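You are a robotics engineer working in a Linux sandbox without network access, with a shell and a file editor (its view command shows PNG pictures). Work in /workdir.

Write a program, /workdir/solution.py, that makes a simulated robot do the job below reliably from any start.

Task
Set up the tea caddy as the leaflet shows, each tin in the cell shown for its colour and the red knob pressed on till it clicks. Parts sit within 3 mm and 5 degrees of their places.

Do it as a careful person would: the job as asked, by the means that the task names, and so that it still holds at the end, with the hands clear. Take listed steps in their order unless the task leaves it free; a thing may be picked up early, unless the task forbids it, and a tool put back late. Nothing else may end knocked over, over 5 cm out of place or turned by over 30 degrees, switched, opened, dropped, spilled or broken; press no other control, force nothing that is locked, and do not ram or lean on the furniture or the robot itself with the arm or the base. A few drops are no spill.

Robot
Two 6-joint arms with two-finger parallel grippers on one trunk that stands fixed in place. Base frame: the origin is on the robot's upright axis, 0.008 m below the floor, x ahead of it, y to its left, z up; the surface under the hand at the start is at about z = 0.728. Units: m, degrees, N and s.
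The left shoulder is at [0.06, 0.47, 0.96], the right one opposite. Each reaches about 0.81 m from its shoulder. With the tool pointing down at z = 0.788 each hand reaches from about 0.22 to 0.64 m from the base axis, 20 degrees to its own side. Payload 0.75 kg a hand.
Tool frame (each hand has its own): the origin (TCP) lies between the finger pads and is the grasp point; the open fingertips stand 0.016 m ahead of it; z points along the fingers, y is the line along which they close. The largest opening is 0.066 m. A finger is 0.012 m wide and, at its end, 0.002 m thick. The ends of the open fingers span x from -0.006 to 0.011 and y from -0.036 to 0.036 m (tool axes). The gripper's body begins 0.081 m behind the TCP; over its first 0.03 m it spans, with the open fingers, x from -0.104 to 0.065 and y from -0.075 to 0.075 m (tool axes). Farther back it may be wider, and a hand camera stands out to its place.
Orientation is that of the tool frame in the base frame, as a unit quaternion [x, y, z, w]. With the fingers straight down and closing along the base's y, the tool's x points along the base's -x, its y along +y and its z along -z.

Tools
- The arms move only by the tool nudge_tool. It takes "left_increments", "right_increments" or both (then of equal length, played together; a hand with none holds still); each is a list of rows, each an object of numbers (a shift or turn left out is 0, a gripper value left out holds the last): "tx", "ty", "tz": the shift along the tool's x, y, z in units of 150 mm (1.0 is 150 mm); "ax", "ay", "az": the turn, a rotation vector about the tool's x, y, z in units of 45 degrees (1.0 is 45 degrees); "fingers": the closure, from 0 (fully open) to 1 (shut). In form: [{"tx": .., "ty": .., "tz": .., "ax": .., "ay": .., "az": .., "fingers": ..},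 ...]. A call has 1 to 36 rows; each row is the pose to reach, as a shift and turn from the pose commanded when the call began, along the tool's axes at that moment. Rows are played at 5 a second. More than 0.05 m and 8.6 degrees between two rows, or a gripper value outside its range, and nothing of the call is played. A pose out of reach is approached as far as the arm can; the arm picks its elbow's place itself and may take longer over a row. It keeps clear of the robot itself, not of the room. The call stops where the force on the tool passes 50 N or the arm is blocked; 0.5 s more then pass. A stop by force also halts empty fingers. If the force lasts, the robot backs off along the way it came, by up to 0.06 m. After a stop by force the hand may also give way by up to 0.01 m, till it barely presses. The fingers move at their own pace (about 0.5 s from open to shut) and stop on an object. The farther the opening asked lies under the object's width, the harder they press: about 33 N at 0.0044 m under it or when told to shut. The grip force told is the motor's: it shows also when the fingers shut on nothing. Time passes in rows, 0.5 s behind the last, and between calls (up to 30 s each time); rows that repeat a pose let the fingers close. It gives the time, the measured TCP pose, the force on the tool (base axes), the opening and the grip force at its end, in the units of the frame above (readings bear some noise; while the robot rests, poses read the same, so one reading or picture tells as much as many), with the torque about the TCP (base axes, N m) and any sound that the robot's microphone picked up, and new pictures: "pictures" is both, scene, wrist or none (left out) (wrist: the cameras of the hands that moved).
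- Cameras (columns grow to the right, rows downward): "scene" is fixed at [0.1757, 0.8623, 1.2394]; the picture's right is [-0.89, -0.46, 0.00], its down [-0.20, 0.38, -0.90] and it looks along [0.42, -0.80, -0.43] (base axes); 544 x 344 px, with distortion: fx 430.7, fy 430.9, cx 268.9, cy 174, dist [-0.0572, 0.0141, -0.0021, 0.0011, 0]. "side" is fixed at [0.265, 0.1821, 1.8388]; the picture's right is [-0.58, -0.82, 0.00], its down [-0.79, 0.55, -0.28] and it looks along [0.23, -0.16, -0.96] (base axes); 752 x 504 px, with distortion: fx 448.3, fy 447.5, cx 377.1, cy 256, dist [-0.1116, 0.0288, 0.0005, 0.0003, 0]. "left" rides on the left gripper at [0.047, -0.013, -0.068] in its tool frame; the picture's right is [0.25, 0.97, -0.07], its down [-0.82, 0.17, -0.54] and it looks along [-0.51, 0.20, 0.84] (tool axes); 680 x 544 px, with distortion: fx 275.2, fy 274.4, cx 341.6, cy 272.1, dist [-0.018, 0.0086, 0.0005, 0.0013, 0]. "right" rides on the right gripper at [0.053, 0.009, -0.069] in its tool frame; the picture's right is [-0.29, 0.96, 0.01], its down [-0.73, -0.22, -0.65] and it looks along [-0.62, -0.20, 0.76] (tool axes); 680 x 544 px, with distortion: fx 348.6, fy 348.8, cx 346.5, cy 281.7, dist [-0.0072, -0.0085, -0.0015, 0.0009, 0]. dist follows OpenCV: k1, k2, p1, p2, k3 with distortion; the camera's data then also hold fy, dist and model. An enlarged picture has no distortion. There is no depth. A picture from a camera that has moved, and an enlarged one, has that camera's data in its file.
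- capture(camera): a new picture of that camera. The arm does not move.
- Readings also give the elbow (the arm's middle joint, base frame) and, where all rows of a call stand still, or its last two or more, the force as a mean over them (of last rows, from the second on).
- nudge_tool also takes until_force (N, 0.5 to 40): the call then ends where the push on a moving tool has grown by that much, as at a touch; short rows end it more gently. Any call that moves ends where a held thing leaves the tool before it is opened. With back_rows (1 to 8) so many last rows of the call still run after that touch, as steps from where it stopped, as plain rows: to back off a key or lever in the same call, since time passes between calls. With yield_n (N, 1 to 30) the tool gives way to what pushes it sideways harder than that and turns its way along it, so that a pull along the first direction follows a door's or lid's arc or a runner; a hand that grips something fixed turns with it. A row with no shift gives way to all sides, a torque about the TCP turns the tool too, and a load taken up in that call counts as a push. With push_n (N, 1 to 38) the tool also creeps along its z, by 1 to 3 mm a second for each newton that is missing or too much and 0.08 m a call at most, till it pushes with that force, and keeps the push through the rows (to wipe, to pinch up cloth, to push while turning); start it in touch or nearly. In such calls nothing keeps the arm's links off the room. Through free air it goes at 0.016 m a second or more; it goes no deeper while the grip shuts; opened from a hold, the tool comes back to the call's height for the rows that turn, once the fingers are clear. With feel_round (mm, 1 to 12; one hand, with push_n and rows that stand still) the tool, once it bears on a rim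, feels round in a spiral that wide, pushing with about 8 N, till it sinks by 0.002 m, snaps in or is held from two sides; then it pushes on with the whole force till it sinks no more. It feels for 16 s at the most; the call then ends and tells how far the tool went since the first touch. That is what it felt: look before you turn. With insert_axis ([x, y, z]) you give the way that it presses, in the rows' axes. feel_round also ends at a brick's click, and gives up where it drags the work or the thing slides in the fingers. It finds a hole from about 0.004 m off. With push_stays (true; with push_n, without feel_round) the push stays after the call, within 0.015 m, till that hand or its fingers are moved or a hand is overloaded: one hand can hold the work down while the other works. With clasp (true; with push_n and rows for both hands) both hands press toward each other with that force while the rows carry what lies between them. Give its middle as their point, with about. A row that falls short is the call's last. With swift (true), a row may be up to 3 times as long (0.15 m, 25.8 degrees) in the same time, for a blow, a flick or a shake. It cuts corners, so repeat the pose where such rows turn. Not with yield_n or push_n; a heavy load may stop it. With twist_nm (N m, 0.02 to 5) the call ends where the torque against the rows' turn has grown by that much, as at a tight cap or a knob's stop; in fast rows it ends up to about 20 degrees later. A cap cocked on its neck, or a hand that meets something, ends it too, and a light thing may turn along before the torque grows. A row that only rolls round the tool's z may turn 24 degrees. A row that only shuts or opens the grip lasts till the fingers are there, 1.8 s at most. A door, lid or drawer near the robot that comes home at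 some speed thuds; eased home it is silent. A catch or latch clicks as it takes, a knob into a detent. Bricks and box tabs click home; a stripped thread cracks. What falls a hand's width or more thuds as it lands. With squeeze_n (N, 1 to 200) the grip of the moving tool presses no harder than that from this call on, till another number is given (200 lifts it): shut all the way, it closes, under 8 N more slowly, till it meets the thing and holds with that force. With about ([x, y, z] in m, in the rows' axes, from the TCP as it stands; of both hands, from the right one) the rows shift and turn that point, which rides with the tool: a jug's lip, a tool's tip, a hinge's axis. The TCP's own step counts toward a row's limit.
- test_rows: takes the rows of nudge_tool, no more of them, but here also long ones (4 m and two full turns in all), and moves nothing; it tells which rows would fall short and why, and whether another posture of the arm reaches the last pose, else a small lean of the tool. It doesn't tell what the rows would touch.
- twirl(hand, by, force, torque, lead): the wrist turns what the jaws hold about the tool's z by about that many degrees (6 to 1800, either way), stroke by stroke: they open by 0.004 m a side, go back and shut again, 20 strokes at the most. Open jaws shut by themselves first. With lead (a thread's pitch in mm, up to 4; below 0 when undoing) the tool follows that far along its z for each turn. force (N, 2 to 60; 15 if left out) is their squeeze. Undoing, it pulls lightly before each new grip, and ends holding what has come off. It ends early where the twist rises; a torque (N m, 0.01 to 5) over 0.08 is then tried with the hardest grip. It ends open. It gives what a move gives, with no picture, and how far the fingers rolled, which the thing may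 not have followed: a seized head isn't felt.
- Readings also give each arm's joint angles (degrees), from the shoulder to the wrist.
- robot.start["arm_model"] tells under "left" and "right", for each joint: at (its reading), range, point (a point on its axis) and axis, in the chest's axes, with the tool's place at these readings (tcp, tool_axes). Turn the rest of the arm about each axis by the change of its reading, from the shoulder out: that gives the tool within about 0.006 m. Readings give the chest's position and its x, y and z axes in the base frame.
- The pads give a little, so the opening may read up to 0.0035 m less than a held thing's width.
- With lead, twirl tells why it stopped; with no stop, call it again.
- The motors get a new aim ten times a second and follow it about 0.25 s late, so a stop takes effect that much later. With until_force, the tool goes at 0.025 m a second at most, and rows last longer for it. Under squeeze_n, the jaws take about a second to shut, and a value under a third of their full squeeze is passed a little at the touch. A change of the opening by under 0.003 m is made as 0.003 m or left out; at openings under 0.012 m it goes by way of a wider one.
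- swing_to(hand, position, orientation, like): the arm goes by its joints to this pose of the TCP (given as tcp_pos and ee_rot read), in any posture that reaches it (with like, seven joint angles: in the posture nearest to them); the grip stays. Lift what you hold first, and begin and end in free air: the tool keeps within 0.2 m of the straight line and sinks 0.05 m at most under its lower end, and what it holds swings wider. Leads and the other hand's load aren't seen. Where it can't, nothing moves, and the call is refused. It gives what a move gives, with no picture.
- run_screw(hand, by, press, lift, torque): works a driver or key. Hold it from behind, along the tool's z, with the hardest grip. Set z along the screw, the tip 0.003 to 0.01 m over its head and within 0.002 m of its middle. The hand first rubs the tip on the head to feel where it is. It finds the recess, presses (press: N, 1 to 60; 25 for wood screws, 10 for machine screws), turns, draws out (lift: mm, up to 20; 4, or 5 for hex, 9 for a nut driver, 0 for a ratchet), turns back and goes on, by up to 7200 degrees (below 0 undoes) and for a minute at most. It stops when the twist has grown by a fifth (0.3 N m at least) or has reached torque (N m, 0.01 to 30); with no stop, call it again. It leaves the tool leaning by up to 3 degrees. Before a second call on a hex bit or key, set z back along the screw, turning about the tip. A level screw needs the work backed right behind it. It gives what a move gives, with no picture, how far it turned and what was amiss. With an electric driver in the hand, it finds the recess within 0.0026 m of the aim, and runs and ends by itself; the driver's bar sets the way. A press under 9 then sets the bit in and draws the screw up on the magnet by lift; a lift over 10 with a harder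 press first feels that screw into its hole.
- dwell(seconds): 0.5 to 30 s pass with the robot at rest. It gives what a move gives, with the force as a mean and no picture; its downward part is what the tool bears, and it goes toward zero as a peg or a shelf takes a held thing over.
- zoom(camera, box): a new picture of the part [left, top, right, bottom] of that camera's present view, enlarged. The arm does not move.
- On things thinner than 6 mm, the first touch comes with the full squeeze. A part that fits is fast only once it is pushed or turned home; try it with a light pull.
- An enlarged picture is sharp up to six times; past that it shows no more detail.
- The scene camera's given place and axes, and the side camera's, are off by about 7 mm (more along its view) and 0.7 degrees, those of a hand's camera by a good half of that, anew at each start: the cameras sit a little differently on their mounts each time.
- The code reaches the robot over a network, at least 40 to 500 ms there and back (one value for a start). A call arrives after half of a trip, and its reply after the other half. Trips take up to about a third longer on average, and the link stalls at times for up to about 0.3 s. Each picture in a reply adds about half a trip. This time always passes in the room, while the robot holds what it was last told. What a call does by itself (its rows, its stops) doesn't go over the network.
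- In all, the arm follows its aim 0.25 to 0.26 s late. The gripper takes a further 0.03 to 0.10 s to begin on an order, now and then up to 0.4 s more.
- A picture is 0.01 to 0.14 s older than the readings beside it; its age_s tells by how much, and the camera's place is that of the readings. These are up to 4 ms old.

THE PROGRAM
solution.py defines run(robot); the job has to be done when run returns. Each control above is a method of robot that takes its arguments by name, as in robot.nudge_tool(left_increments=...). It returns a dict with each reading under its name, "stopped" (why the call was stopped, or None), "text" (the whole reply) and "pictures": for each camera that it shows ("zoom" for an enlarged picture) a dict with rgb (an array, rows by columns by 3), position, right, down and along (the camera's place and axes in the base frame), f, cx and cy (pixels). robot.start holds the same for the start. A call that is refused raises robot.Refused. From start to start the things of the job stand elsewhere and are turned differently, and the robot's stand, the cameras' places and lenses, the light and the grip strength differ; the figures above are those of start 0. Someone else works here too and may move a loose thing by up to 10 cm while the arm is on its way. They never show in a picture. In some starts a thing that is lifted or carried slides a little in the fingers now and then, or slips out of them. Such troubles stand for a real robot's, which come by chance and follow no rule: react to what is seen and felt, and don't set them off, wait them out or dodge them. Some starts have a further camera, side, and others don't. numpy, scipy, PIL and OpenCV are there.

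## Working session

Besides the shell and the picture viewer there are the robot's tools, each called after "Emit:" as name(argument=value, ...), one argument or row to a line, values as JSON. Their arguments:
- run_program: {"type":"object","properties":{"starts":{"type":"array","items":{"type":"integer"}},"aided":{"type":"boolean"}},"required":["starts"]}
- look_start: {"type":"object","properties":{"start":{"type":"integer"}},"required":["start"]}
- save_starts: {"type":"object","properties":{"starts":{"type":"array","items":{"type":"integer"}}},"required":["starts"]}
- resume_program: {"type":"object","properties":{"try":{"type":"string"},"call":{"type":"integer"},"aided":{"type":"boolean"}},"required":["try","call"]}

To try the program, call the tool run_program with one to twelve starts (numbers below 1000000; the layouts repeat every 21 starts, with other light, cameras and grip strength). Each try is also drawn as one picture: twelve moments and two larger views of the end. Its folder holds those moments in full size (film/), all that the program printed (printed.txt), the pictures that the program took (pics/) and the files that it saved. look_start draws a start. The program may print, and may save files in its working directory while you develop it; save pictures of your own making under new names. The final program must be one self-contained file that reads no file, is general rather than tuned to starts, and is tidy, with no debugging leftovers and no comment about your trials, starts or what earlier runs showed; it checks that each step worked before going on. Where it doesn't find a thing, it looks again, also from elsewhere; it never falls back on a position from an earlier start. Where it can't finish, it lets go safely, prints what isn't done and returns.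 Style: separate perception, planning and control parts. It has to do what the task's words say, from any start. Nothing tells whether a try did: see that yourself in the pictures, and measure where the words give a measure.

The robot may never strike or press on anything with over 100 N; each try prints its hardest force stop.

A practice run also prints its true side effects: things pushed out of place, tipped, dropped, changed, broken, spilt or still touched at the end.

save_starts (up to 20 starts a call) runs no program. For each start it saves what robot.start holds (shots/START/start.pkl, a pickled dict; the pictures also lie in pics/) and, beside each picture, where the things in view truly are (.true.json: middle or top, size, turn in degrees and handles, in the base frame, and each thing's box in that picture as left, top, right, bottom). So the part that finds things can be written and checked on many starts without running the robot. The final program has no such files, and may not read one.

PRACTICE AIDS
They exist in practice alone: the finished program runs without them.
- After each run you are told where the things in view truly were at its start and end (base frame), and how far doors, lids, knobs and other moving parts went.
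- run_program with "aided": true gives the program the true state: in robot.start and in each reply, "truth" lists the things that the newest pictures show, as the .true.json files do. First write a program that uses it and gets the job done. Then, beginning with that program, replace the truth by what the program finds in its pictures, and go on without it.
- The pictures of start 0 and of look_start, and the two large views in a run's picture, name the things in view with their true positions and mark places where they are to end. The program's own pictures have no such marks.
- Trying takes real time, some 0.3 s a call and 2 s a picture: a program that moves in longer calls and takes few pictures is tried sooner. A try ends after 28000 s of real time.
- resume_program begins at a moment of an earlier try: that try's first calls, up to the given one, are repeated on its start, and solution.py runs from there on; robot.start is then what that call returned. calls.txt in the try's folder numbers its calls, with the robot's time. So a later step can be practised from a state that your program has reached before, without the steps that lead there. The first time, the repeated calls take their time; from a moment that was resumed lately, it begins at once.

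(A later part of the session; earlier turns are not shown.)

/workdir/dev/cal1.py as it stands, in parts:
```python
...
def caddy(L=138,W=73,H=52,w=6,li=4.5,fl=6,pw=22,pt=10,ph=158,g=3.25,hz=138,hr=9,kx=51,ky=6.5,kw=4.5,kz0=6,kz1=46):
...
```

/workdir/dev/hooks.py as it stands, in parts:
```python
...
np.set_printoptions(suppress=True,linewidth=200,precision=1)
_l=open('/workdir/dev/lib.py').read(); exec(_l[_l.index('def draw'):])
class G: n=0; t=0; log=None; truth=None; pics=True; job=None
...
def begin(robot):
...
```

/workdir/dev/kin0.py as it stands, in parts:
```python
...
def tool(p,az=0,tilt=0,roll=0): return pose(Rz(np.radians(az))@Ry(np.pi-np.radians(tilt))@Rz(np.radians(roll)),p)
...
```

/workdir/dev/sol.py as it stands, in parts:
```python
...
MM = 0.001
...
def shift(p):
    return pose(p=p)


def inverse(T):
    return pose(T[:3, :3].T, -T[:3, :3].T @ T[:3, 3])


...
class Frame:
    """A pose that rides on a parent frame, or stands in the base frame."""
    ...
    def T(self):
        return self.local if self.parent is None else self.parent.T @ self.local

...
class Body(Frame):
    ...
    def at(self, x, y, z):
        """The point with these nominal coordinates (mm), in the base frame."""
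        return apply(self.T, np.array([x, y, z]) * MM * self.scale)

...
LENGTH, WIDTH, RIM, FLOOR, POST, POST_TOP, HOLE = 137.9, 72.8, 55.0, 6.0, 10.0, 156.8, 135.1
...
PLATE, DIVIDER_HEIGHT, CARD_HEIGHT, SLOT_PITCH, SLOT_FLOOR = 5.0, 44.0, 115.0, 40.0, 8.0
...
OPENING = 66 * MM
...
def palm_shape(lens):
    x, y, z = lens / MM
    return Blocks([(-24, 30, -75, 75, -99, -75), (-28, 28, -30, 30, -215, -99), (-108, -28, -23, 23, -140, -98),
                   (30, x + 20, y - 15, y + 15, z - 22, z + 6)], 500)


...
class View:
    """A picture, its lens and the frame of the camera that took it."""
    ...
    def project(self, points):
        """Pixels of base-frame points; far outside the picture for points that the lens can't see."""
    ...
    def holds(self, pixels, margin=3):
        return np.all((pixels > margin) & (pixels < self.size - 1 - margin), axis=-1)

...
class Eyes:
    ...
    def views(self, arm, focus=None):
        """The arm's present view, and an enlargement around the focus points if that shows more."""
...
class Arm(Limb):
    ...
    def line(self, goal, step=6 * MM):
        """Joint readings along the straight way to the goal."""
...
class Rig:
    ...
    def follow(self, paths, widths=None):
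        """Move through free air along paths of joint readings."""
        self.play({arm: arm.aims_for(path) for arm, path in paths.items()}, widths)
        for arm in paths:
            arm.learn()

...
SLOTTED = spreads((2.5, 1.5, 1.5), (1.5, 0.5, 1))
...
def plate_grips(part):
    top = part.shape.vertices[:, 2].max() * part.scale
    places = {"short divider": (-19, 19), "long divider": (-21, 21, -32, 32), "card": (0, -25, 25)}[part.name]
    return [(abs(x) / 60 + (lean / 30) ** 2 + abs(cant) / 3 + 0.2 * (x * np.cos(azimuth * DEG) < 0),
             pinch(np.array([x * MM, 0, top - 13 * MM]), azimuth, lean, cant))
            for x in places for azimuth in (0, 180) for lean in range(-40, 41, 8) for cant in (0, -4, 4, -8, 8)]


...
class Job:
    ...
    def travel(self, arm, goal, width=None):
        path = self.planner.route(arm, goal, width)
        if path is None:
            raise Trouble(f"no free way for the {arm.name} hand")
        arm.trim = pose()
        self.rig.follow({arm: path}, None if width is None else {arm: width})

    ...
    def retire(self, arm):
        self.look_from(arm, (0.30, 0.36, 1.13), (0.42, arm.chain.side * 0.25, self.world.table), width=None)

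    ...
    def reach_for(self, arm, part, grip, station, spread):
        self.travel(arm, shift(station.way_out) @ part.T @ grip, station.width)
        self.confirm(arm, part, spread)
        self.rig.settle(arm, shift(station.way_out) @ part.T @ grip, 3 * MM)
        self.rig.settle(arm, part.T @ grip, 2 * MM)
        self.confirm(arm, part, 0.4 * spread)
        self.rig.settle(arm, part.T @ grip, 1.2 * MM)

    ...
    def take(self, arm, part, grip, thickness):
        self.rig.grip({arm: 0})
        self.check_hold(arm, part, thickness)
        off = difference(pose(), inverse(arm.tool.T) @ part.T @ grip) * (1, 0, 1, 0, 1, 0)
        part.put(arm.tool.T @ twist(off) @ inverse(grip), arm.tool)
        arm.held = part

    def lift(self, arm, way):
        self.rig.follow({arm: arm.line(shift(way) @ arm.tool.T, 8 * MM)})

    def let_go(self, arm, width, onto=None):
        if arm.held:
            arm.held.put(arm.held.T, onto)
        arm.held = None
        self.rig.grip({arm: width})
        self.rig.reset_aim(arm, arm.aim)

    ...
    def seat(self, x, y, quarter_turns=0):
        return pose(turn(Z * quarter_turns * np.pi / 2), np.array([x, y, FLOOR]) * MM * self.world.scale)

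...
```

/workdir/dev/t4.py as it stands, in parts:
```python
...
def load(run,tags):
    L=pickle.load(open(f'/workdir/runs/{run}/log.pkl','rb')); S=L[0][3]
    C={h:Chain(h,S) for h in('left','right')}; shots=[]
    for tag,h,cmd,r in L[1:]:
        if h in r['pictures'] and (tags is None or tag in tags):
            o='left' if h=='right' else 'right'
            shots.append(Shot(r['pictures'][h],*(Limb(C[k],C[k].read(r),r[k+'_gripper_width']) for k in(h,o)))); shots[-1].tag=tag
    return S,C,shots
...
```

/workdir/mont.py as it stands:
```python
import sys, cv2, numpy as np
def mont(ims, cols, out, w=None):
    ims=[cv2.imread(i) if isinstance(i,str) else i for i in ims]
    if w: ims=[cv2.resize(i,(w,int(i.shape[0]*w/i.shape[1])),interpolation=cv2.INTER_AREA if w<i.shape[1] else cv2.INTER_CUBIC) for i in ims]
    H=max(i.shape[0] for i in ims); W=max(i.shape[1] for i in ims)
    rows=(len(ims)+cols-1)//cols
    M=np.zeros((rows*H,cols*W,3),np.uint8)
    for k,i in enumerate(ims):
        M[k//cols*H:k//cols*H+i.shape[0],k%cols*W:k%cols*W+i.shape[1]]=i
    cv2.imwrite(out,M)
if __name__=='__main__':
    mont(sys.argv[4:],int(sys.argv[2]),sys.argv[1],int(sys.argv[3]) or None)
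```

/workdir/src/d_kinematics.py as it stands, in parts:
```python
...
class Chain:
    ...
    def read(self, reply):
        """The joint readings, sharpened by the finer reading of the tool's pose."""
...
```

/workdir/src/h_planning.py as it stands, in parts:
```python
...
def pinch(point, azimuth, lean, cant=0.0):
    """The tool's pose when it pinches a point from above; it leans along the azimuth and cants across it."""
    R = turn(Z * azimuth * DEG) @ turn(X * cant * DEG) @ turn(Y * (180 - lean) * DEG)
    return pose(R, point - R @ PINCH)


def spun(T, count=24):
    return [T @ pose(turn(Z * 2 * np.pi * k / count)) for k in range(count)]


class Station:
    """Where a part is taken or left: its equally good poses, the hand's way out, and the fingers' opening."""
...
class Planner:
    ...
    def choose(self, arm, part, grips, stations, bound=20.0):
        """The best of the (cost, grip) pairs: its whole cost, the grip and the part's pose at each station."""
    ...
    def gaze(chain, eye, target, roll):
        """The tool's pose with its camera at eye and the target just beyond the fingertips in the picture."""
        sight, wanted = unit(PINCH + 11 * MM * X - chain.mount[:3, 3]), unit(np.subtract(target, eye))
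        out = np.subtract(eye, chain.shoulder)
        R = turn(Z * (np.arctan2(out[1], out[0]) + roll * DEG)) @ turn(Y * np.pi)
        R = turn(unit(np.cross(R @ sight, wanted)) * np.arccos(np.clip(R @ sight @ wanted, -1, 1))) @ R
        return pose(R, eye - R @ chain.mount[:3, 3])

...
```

View /workdir/v/a.jpg

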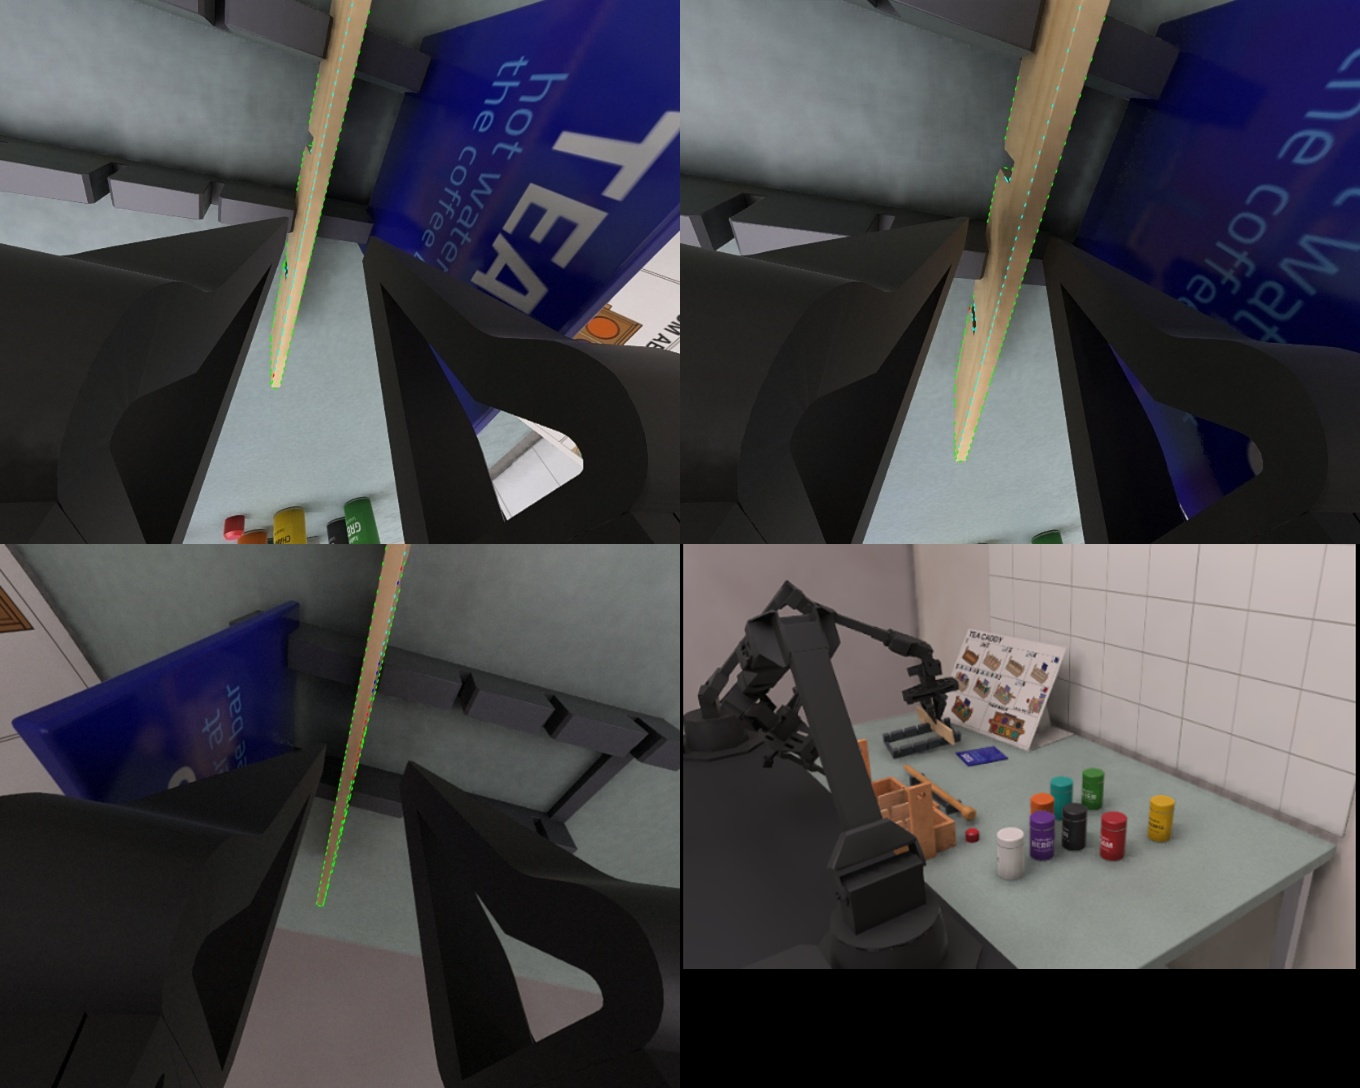

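```bash
cd /workdir && sed -n '1,3p;163,172p' runs/013_start0/calls.txt | cut -c1-200; grep -n "" runs/013_start5/calls.txt | sed -n 186,191p | cut -c1-120; cp dev/live.py dev/live_a.py; cat > dev/live.py <<'E'
from hooks import *
def run(robot):
    P,job,step=begin(robot); print('step',step,G.n)
    arm,part=job.left,job.long; scale=job.world.scale; caddy=job.caddy
    thickness=PLATE*MM*scale; depth=(RIM-FLOOR)*MM*scale
    source = Station(spun(part.T, 1), 36 * MM * Z, min(thickness + 22 * MM, OPENING))
    target = Station(spun(caddy.T @ job.seat(0,0), 2), (depth + 18 * MM) * Z, thickness + 8 * MM)
    c,grip,_=job.planner.choose(arm,part,plate_grips(part),[source,target]); print(c,grip.round(3).tolist())
    ims=[]
    job.travel(job.right,job.planner.gaze(job.right.chain,part.p+(-.03,-.26,.10),part.p+(0,0,.05),0))
    def snap(): ims.append(job.eyes.views(job.right,np.array([job.card.at(0,0,160),job.card.at(0,-170,-10),job.card.at(0,40,-10)]))[-1].rgb[...,::-1])
    job.reach_for(arm,part,grip,source,SLOTTED); snap()
    job.take(arm,part,grip,thickness); snap()
    for k in range(4): job.lift(arm,8*MM*Z); snap()
    mont(ims,3,'m.jpg')
E
```

```text
1 0.8 s swing_to
2 1.6 s swing_to
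3 5.2 s nudge_tool
163 225.3 s nudge_tool
164 225.4 s capture
165 225.5 s capture
166 225.6 s zoom
167 226.9 s dwell
168 232.0 s nudge_tool
169 232.0 s capture
170 233.1 s nudge_tool
171 235.0 s nudge_tool
172 235.1 s capture
186:186 315.0 s capture
187:187 315.6 s capture
188:188 316.2 s zoom
189:189 317.9 s dwell
190:190 323.1 s nudge_tool
191:191 323.5 s capture
```

Emit:
resume_program(
  try="013_start0",
  call=167,
  aided=true,
)

```text
start 0: the program crashed; ended at 227 s after 0 calls; force stops 0; side effects: the hand isn't clear of tea short2; picture: runs/014_start0/film.png
truly, at the start (base frame, m): tea caddy middle [0.593, -0.031, 0.812], turned -86.0 degrees; short divider middle [0.392, 0.352, 0.76], turned -93.0 degrees; short divider middle [0.435, 0.35, 0.76], turned -93.0 degrees; short divider middle [0.477, 0.348, 0.76], turned -93.0 degrees; long divider middle [0.52, 0.346, 0.76], turned -93.0 degrees; tea menu card middle [0.562, 0.344, 0.798], turned -93.0 degrees; assam tea tin middle [0.436, -0.408, 0.774], turned -80.0 degrees; green tea tin middle [0.694, -0.243, 0.774], turned -101.0 degrees; chamomile tea tin middle [0.569, -0.23, 0.774], turned -109.0 degrees; mint tea tin middle [0.544, -0.38, 0.774], turned -92.0 degrees; rooibos tea tin middle [0.514, -0.31, 0.774], turned -72.0 degrees; berry tea tin middle [0.353, -0.251, 0.774], turned -64.0 degrees; jasmine tea tin middle [0.63, -0.431, 0.774], turned -91.0 degrees; chai tea tin middle [0.68, -0.339, 0.774], turned -92.0 degrees; caddy handle middle [0.407, 0.02, 0.754], turned 167.0 degrees; handle knob middle [0.484, -0.215, 0.739], turned -127.0 degrees
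truly, at the end (base frame, m): tea caddy middle [0.272, 0.017, 0.812], turned -90.0 degrees; short divider middle [0.266, -0.052, 0.76], turned 0.0 degrees; short divider middle [0.266, 0.016, 0.76], turned 0.0 degrees; short divider middle [0.267, 0.085, 0.76], turned 0.0 degrees; long divider middle [0.519, 0.346, 0.76], turned -93.0 degrees; tea menu card middle [0.562, 0.344, 0.798], turned -93.0 degrees; assam tea tin middle [0.436, -0.408, 0.774], turned -80.0 degrees; green tea tin middle [0.694, -0.243, 0.774], turned -101.0 degrees; chamomile tea tin middle [0.569, -0.23, 0.774], turned -109.0 degrees; mint tea tin middle [0.544, -0.38, 0.774], turned -92.0 degrees; rooibos tea tin middle [0.514, -0.31, 0.774], turned -72.0 degrees; berry tea tin middle [0.353, -0.251, 0.774], turned -64.0 degrees; jasmine tea tin middle [0.63, -0.431, 0.774], turned -91.0 degrees; chai tea tin middle [0.68, -0.339, 0.774], turned -92.0 degrees; caddy handle middle [0.407, 0.02, 0.754], turned 167.0 degrees; handle knob middle [0.484, -0.215, 0.739], turned -127.0 degrees
step 5 167
4.388006972812131 [[-1.0, 0.0, 0.0, 0.024], [0.0, 0.99, 0.139, -0.002], [-0.0, 0.139, -0.99, 0.048], [0.0, 0.0, 0.0, 1.0]]
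Traceback (most recent call last):
  File "/workdir/dev/live.py", line 10, in run
    job.travel(job.right,job.planner.gaze(job.right.chain,part.p+(-.03,-.26,.10),part.p+(0,0,.05),0))
    ~~~~~~~~~~^^^^^^^^^^^^^^^^^^^^^^^^^^^^^^^^^^^^^^^^^^^^^^^^^^^^^^^^^^^^^^^^^^^^^^^^^^^^^^^^^^^^^^^
  File "/workdir/dev/sol.py", line 1180, in travel
    raise Trouble(f"no free way for the {arm.name} hand")
sol.Trouble: no free way for the right hand
```

```bash
cd /workdir && cat > dev/live.py <<'E'
from hooks import *
def run(robot):
    P,job,step=begin(robot); print('step',step,G.n)
    arm,part=job.left,job.long; scale=job.world.scale; caddy=job.caddy
    thickness=PLATE*MM*scale; depth=(RIM-FLOOR)*MM*scale
    source = Station(spun(part.T, 1), 36 * MM * Z, min(thickness + 22 * MM, OPENING))
    target = Station(spun(caddy.T @ job.seat(0,0), 2), (depth + 18 * MM) * Z, thickness + 8 * MM)
    c,grip,_=job.planner.choose(arm,part,plate_grips(part),[source,target])
    ims=[]
    def snap(): ims.append(P.zoom(camera='scene',box=[160,150,400,335])['pictures']['zoom']['rgb'][...,::-1])
    job.reach_for(arm,part,grip,source,SLOTTED); snap()
    job.take(arm,part,grip,thickness); snap()
    for k in range(4): job.lift(arm,8*MM*Z); snap()
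    mont(ims,3,'m.jpg')
E
```

```text
(no output)
```

Emit:
resume_program(
  try="013_start0",
  call=167,
  aided=true,
)

```text
start 0: the program ran to its end; ended at 243 s after 18 calls; force stops 0; side effects: tea long is still touched; picture: runs/015_start0/film.png
truly, at the start (base frame, m): tea caddy middle [0.593, -0.031, 0.812], turned -86.0 degrees; short divider middle [0.392, 0.352, 0.76], turned -93.0 degrees; short divider middle [0.435, 0.35, 0.76], turned -93.0 degrees; short divider middle [0.477, 0.348, 0.76], turned -93.0 degrees; long divider middle [0.52, 0.346, 0.76], turned -93.0 degrees; tea menu card middle [0.562, 0.344, 0.798], turned -93.0 degrees; assam tea tin middle [0.436, -0.408, 0.774], turned -80.0 degrees; green tea tin middle [0.694, -0.243, 0.774], turned -101.0 degrees; chamomile tea tin middle [0.569, -0.23, 0.774], turned -109.0 degrees; mint tea tin middle [0.544, -0.38, 0.774], turned -92.0 degrees; rooibos tea tin middle [0.514, -0.31, 0.774], turned -72.0 degrees; berry tea tin middle [0.353, -0.251, 0.774], turned -64.0 degrees; jasmine tea tin middle [0.63, -0.431, 0.774], turned -91.0 degrees; chai tea tin middle [0.68, -0.339, 0.774], turned -92.0 degrees; caddy handle middle [0.407, 0.02, 0.754], turned 167.0 degrees; handle knob middle [0.484, -0.215, 0.739], turned -127.0 degrees
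truly, at the end (base frame, m): tea caddy middle [0.272, 0.017, 0.812], turned -90.0 degrees; short divider middle [0.266, -0.052, 0.76], turned 0.0 degrees; short divider middle [0.266, 0.016, 0.76], turned 0.0 degrees; short divider middle [0.267, 0.085, 0.76], turned 0.0 degrees; long divider middle [0.519, 0.347, 0.789], turned -93.0 degrees; tea menu card middle [0.559, 0.356, 0.817], turned -94.0 degrees; assam tea tin middle [0.436, -0.408, 0.774], turned -80.0 degrees; green tea tin middle [0.694, -0.243, 0.774], turned -101.0 degrees; chamomile tea tin middle [0.569, -0.23, 0.774], turned -109.0 degrees; mint tea tin middle [0.544, -0.38, 0.774], turned -92.0 degrees; rooibos tea tin middle [0.514, -0.31, 0.774], turned -72.0 degrees; berry tea tin middle [0.353, -0.251, 0.774], turned -64.0 degrees; jasmine tea tin middle [0.63, -0.431, 0.774], turned -91.0 degrees; chai tea tin middle [0.68, -0.339, 0.774], turned -92.0 degrees; caddy handle middle [0.407, 0.02, 0.754], turned 167.0 degrees; handle knob middle [0.484, -0.215, 0.739], turned -127.0 degrees
step 5 167
```

View /workdir/runs/015_start0/m.jpg

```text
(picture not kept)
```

```bash
cd /workdir && cat > dev/live.py <<'E'
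from hooks import *
def run(robot):
    P,job,step=begin(robot); print('step',step,G.n)
    arm,part=job.left,job.long; scale=job.world.scale; caddy=job.caddy
    thickness=PLATE*MM*scale; depth=(RIM-FLOOR)*MM*scale
    source = Station(spun(part.T, 1), 36 * MM * Z, min(thickness + 10 * MM, OPENING))
    grip=pinch(np.array([21*MM,0,44*MM*scale-13*MM]),0,0)
    ims=[]
    def snap(): ims.append(P.zoom(camera='scene',box=[160,150,400,335])['pictures']['zoom']['rgb'][...,::-1])
    job.travel(arm,shift(.1*Z)@part.T@grip,source.width)
    job.reach_for(arm,part,grip,source,SLOTTED); snap()
    job.take(arm,part,grip,thickness)
    for k in range(2): job.lift(arm,8*MM*Z); snap()
    job.lift(arm,-15*MM*Z); job.let_go(arm,source.width); job.lift(arm,.12*Z)
    mont(ims,3,'m.jpg')
    job.retire(job.right)
    c=np.array([.45,.12,.95]); out=[]
    job.travel(arm,pinch(c,-40-100,0),5*MM)
    job.travel(job.right,job.planner.gaze(job.right.chain,c+(-.08,-.25,.13),c+(0,0,.06),0))
    for w,rs in((5,range(-100,101,20)),(60,range(100,-101,-20))):
        for r in rs:
            job.rig.follow({arm:arm.line(pinch(c,-40+r,0),30*MM)},{arm:w*MM})
            x=job.eyes.views(job.right)[0]
            out.append((x.rgb,x.focal,x.middle,x.dist,inverse(arm.tool.T)@x.camera.T,arm.width))
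    pickle.dump((out,arm.chain.mount),open('hull.pkl','wb'))
    mont([o[0][...,::-1] for o in out[::3]],4,'h.jpg',450)
E
```

```text
(no output)
```

Emit:
resume_program(
  try="013_start0",
  call=167,
  aided=true,
)

```text
start 0: the program ran to its end; ended at 300 s after 62 calls; force stops 0; side effects: none; picture: runs/016_start0/film.png
truly, at the start (base frame, m): tea caddy middle [0.593, -0.031, 0.812], turned -86.0 degrees; short divider middle [0.392, 0.352, 0.76], turned -93.0 degrees; short divider middle [0.435, 0.35, 0.76], turned -93.0 degrees; short divider middle [0.477, 0.348, 0.76], turned -93.0 degrees; long divider middle [0.52, 0.346, 0.76], turned -93.0 degrees; tea menu card middle [0.562, 0.344, 0.798], turned -93.0 degrees; assam tea tin middle [0.436, -0.408, 0.774], turned -80.0 degrees; green tea tin middle [0.694, -0.243, 0.774], turned -101.0 degrees; chamomile tea tin middle [0.569, -0.23, 0.774], turned -109.0 degrees; mint tea tin middle [0.544, -0.38, 0.774], turned -92.0 degrees; rooibos tea tin middle [0.514, -0.31, 0.774], turned -72.0 degrees; berry tea tin middle [0.353, -0.251, 0.774], turned -64.0 degrees; jasmine tea tin middle [0.63, -0.431, 0.774], turned -91.0 degrees; chai tea tin middle [0.68, -0.339, 0.774], turned -92.0 degrees; caddy handle middle [0.407, 0.02, 0.754], turned 167.0 degrees; handle knob middle [0.484, -0.215, 0.739], turned -127.0 degrees
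truly, at the end (base frame, m): tea caddy middle [0.272, 0.017, 0.812], turned -90.0 degrees; short divider middle [0.266, -0.052, 0.76], turned 0.0 degrees; short divider middle [0.266, 0.016, 0.76], turned 0.0 degrees; short divider middle [0.267, 0.085, 0.76], turned 0.0 degrees; long divider middle [0.519, 0.346, 0.76], turned -93.0 degrees; tea menu card middle [0.563, 0.344, 0.798], turned -93.0 degrees; assam tea tin middle [0.436, -0.408, 0.774], turned -80.0 degrees; green tea tin middle [0.694, -0.243, 0.774], turned -101.0 degrees; chamomile tea tin middle [0.569, -0.23, 0.774], turned -109.0 degrees; mint tea tin middle [0.544, -0.38, 0.774], turned -92.0 degrees; rooibos tea tin middle [0.514, -0.31, 0.774], turned -72.0 degrees; berry tea tin middle [0.353, -0.251, 0.774], turned -64.0 degrees; jasmine tea tin middle [0.63, -0.431, 0.774], turned -91.0 degrees; chai tea tin middle [0.68, -0.339, 0.774], turned -92.0 degrees; caddy handle middle [0.407, 0.02, 0.754], turned 167.0 degrees; handle knob middle [0.484, -0.215, 0.739], turned -127.0 degrees
step 5 167
```

```bash
cd /workdir && python3 mont.py v/a.jpg 1 1500 runs/016_start0/m.jpg runs/016_start0/h.jpg
```

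```text
(no output)
```

View /workdir/v/a.jpg

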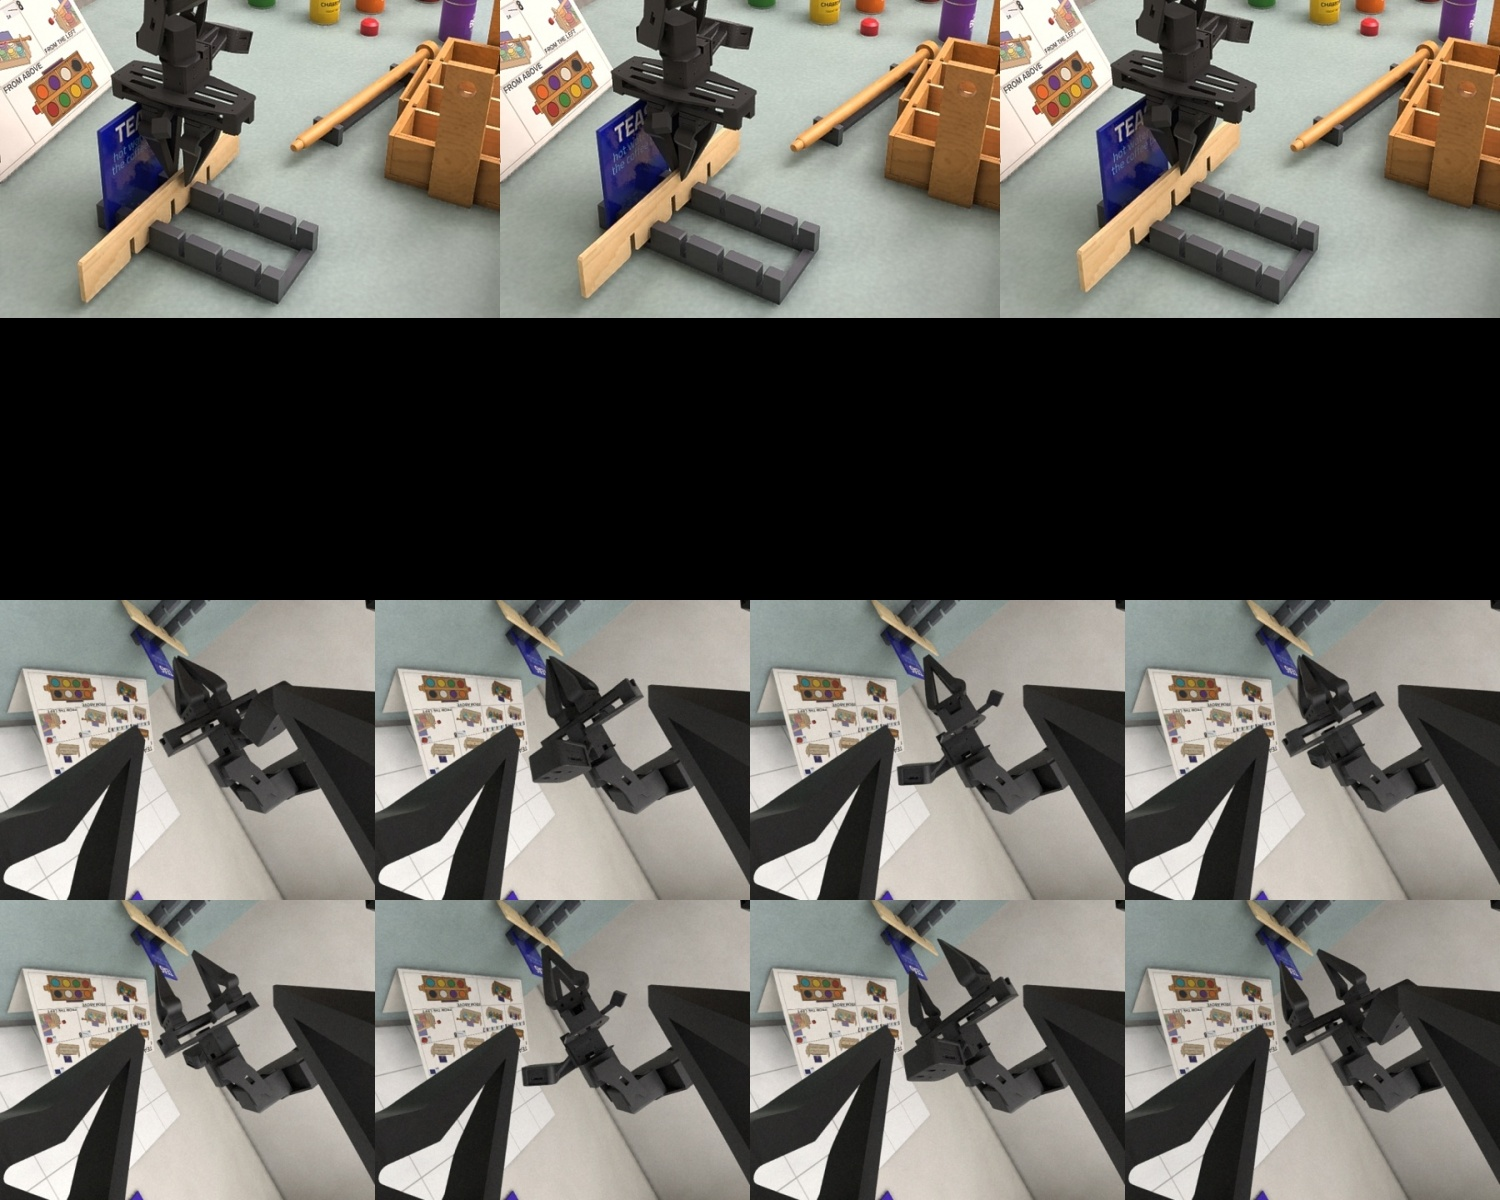

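```bash
cd /workdir
cat > dev/hull.py <<'E'
exec(open('/workdir/dev/lib.py').read())
out,mount=pickle.load(open('/workdir/runs/016_start0/hull.pkl','rb'))
print(mount[:3,3])
xs,ys,zs=np.arange(-120,90,1.5),np.arange(-90,90,1.5),np.arange(-220,26,1.5)
ims=[]
for grp in(out[:11],out[11:]):
    P=np.stack(np.meshgrid(xs,ys,zs,indexing='ij'),-1).reshape(-1,3).astype(np.float32)*MM; bad=np.zeros(len(P),np.int8)
    for rgb,f,m,d,T,w in grp:
        V=View(dict(rgb=rgb,f=f[0],fy=f[1],cx=m[0]+.5,cy=m[1]+.5,dist=d),Frame(T))
        i=np.flatnonzero(bad<2); px=np.round(V.project(P[i])).astype(int); ok=V.holds(px,0)
        bad[i[ok]]+=rgb[px[ok,1],px[ok,0]].max(1)>105
    vol=(bad<2).reshape(len(xs),len(ys),len(zs))
    for ax,us in((1,xs),(0,ys)):
        k=5; im=cv2.resize((255-vol.any(ax).T*130).astype(np.uint8),None,fx=k,fy=k,interpolation=0); im=cv2.cvtColor(im,8)
        to=lambda u,z:(int((u-us[0])/1.5*k+k/2),int((z-zs[0])/1.5*k+k/2))
        for s in list(palm_shape(mount[:3,3]).solids)+[s+sg*w/2*Y for F,sg in zip(FINGERS,(-1,1)) for s in F.solids]:
            cv2.polylines(im,[cv2.convexHull(np.array([to(p[1-ax],p[2]) for p in s/MM]))],True,(0,0,255))
        for z in range(-220,30,20): cv2.putText(im,str(z),(0,to(0,z)[1]+4),0,.4,(255,0,0))
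        for u in range(-100,90,20): cv2.putText(im,str(u),(to(u,0)[0]-10,im.shape[0]-3),0,.4,(255,0,0))
        ims.append(im)
    for z in range(15,-90,-6):
        s=vol[:,:,np.argmin(abs(zs-z))]&(abs(xs)<34)[:,None]
        if s.any(): print(z,'x',xs[s.any(1)][[0,-1]],'y',ys[s.any(0)][[0,-1]]+np.array([1,-1])*w/2/MM)
mont(ims[:2]+ims[3:],3,'/workdir/v/a.jpg')
E
python3 dev/hull.py
```

```text
[ 0.042 -0.011 -0.067]
15 x [-1.5  9. ] y [-2.3  2.3]
9 x [-4.5 12. ] y [-5.3  6.8]
3 x [-7.5 13.5] y [-8.3  9.8]
-3 x [-12.   16.5] y [-12.8  12.8]
-9 x [-13.5  18. ] y [-15.8  15.8]
-15 x [-16.5  19.5] y [-18.8  17.3]
-21 x [-19.5  21. ] y [-20.3  20.3]
-27 x [-22.5  22.5] y [-23.3  23.3]
-33 x [-30.   25.5] y [-24.8  26.3]
-39 x [-27.   28.5] y [-24.8  30.8]
-45 x [-30.  30.] y [-26.3  29.3]
-51 x [-31.5  31.5] y [-27.8  33.8]
-57 x [-31.5  28.5] y [-27.8  32.3]
-63 x [-33.   28.5] y [-27.8  32.3]
-69 x [-31.5  33. ] y [-42.8  35.3]
-75 x [-30.  33.] y [-72.8  74.3]
-81 x [-28.5  33. ] y [-75.8  75.8]
-87 x [-33.  33.] y [-75.8  75.8]
15 x [-1.5  9. ] y [-3.25  3.25]
9 x [-4.5 12. ] y [-4.75  6.25]
3 x [-6.  13.5] y [-7.75  9.25]
-3 x [-9. 15.] y [-10.75  12.25]
-9 x [-12.   16.5] y [-13.75  15.25]
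-15 x [-15.  18.] y [-16.75  18.25]
-21 x [-19.5  21. ] y [-19.75  19.75]
-27 x [-22.5  24. ] y [-22.75  22.75]
-33 x [-25.5  25.5] y [-25.75  25.75]
-39 x [-27.   28.5] y [-27.25  25.75]
-45 x [-30.   31.5] y [-27.25  27.25]
-51 x [-28.5  33. ] y [-27.25  33.25]
-57 x [-24.   28.5] y [-30.25  33.25]
-63 x [-24.  30.] y [-30.25  31.75]
-69 x [-22.5  33. ] y [-33.25  36.25]
-75 x [-30.  33.] y [-45.25  46.75]
-81 x [-30.  33.] y [-46.75  48.25]
-87 x [-33.  33.] y [-48.25  48.25]
```

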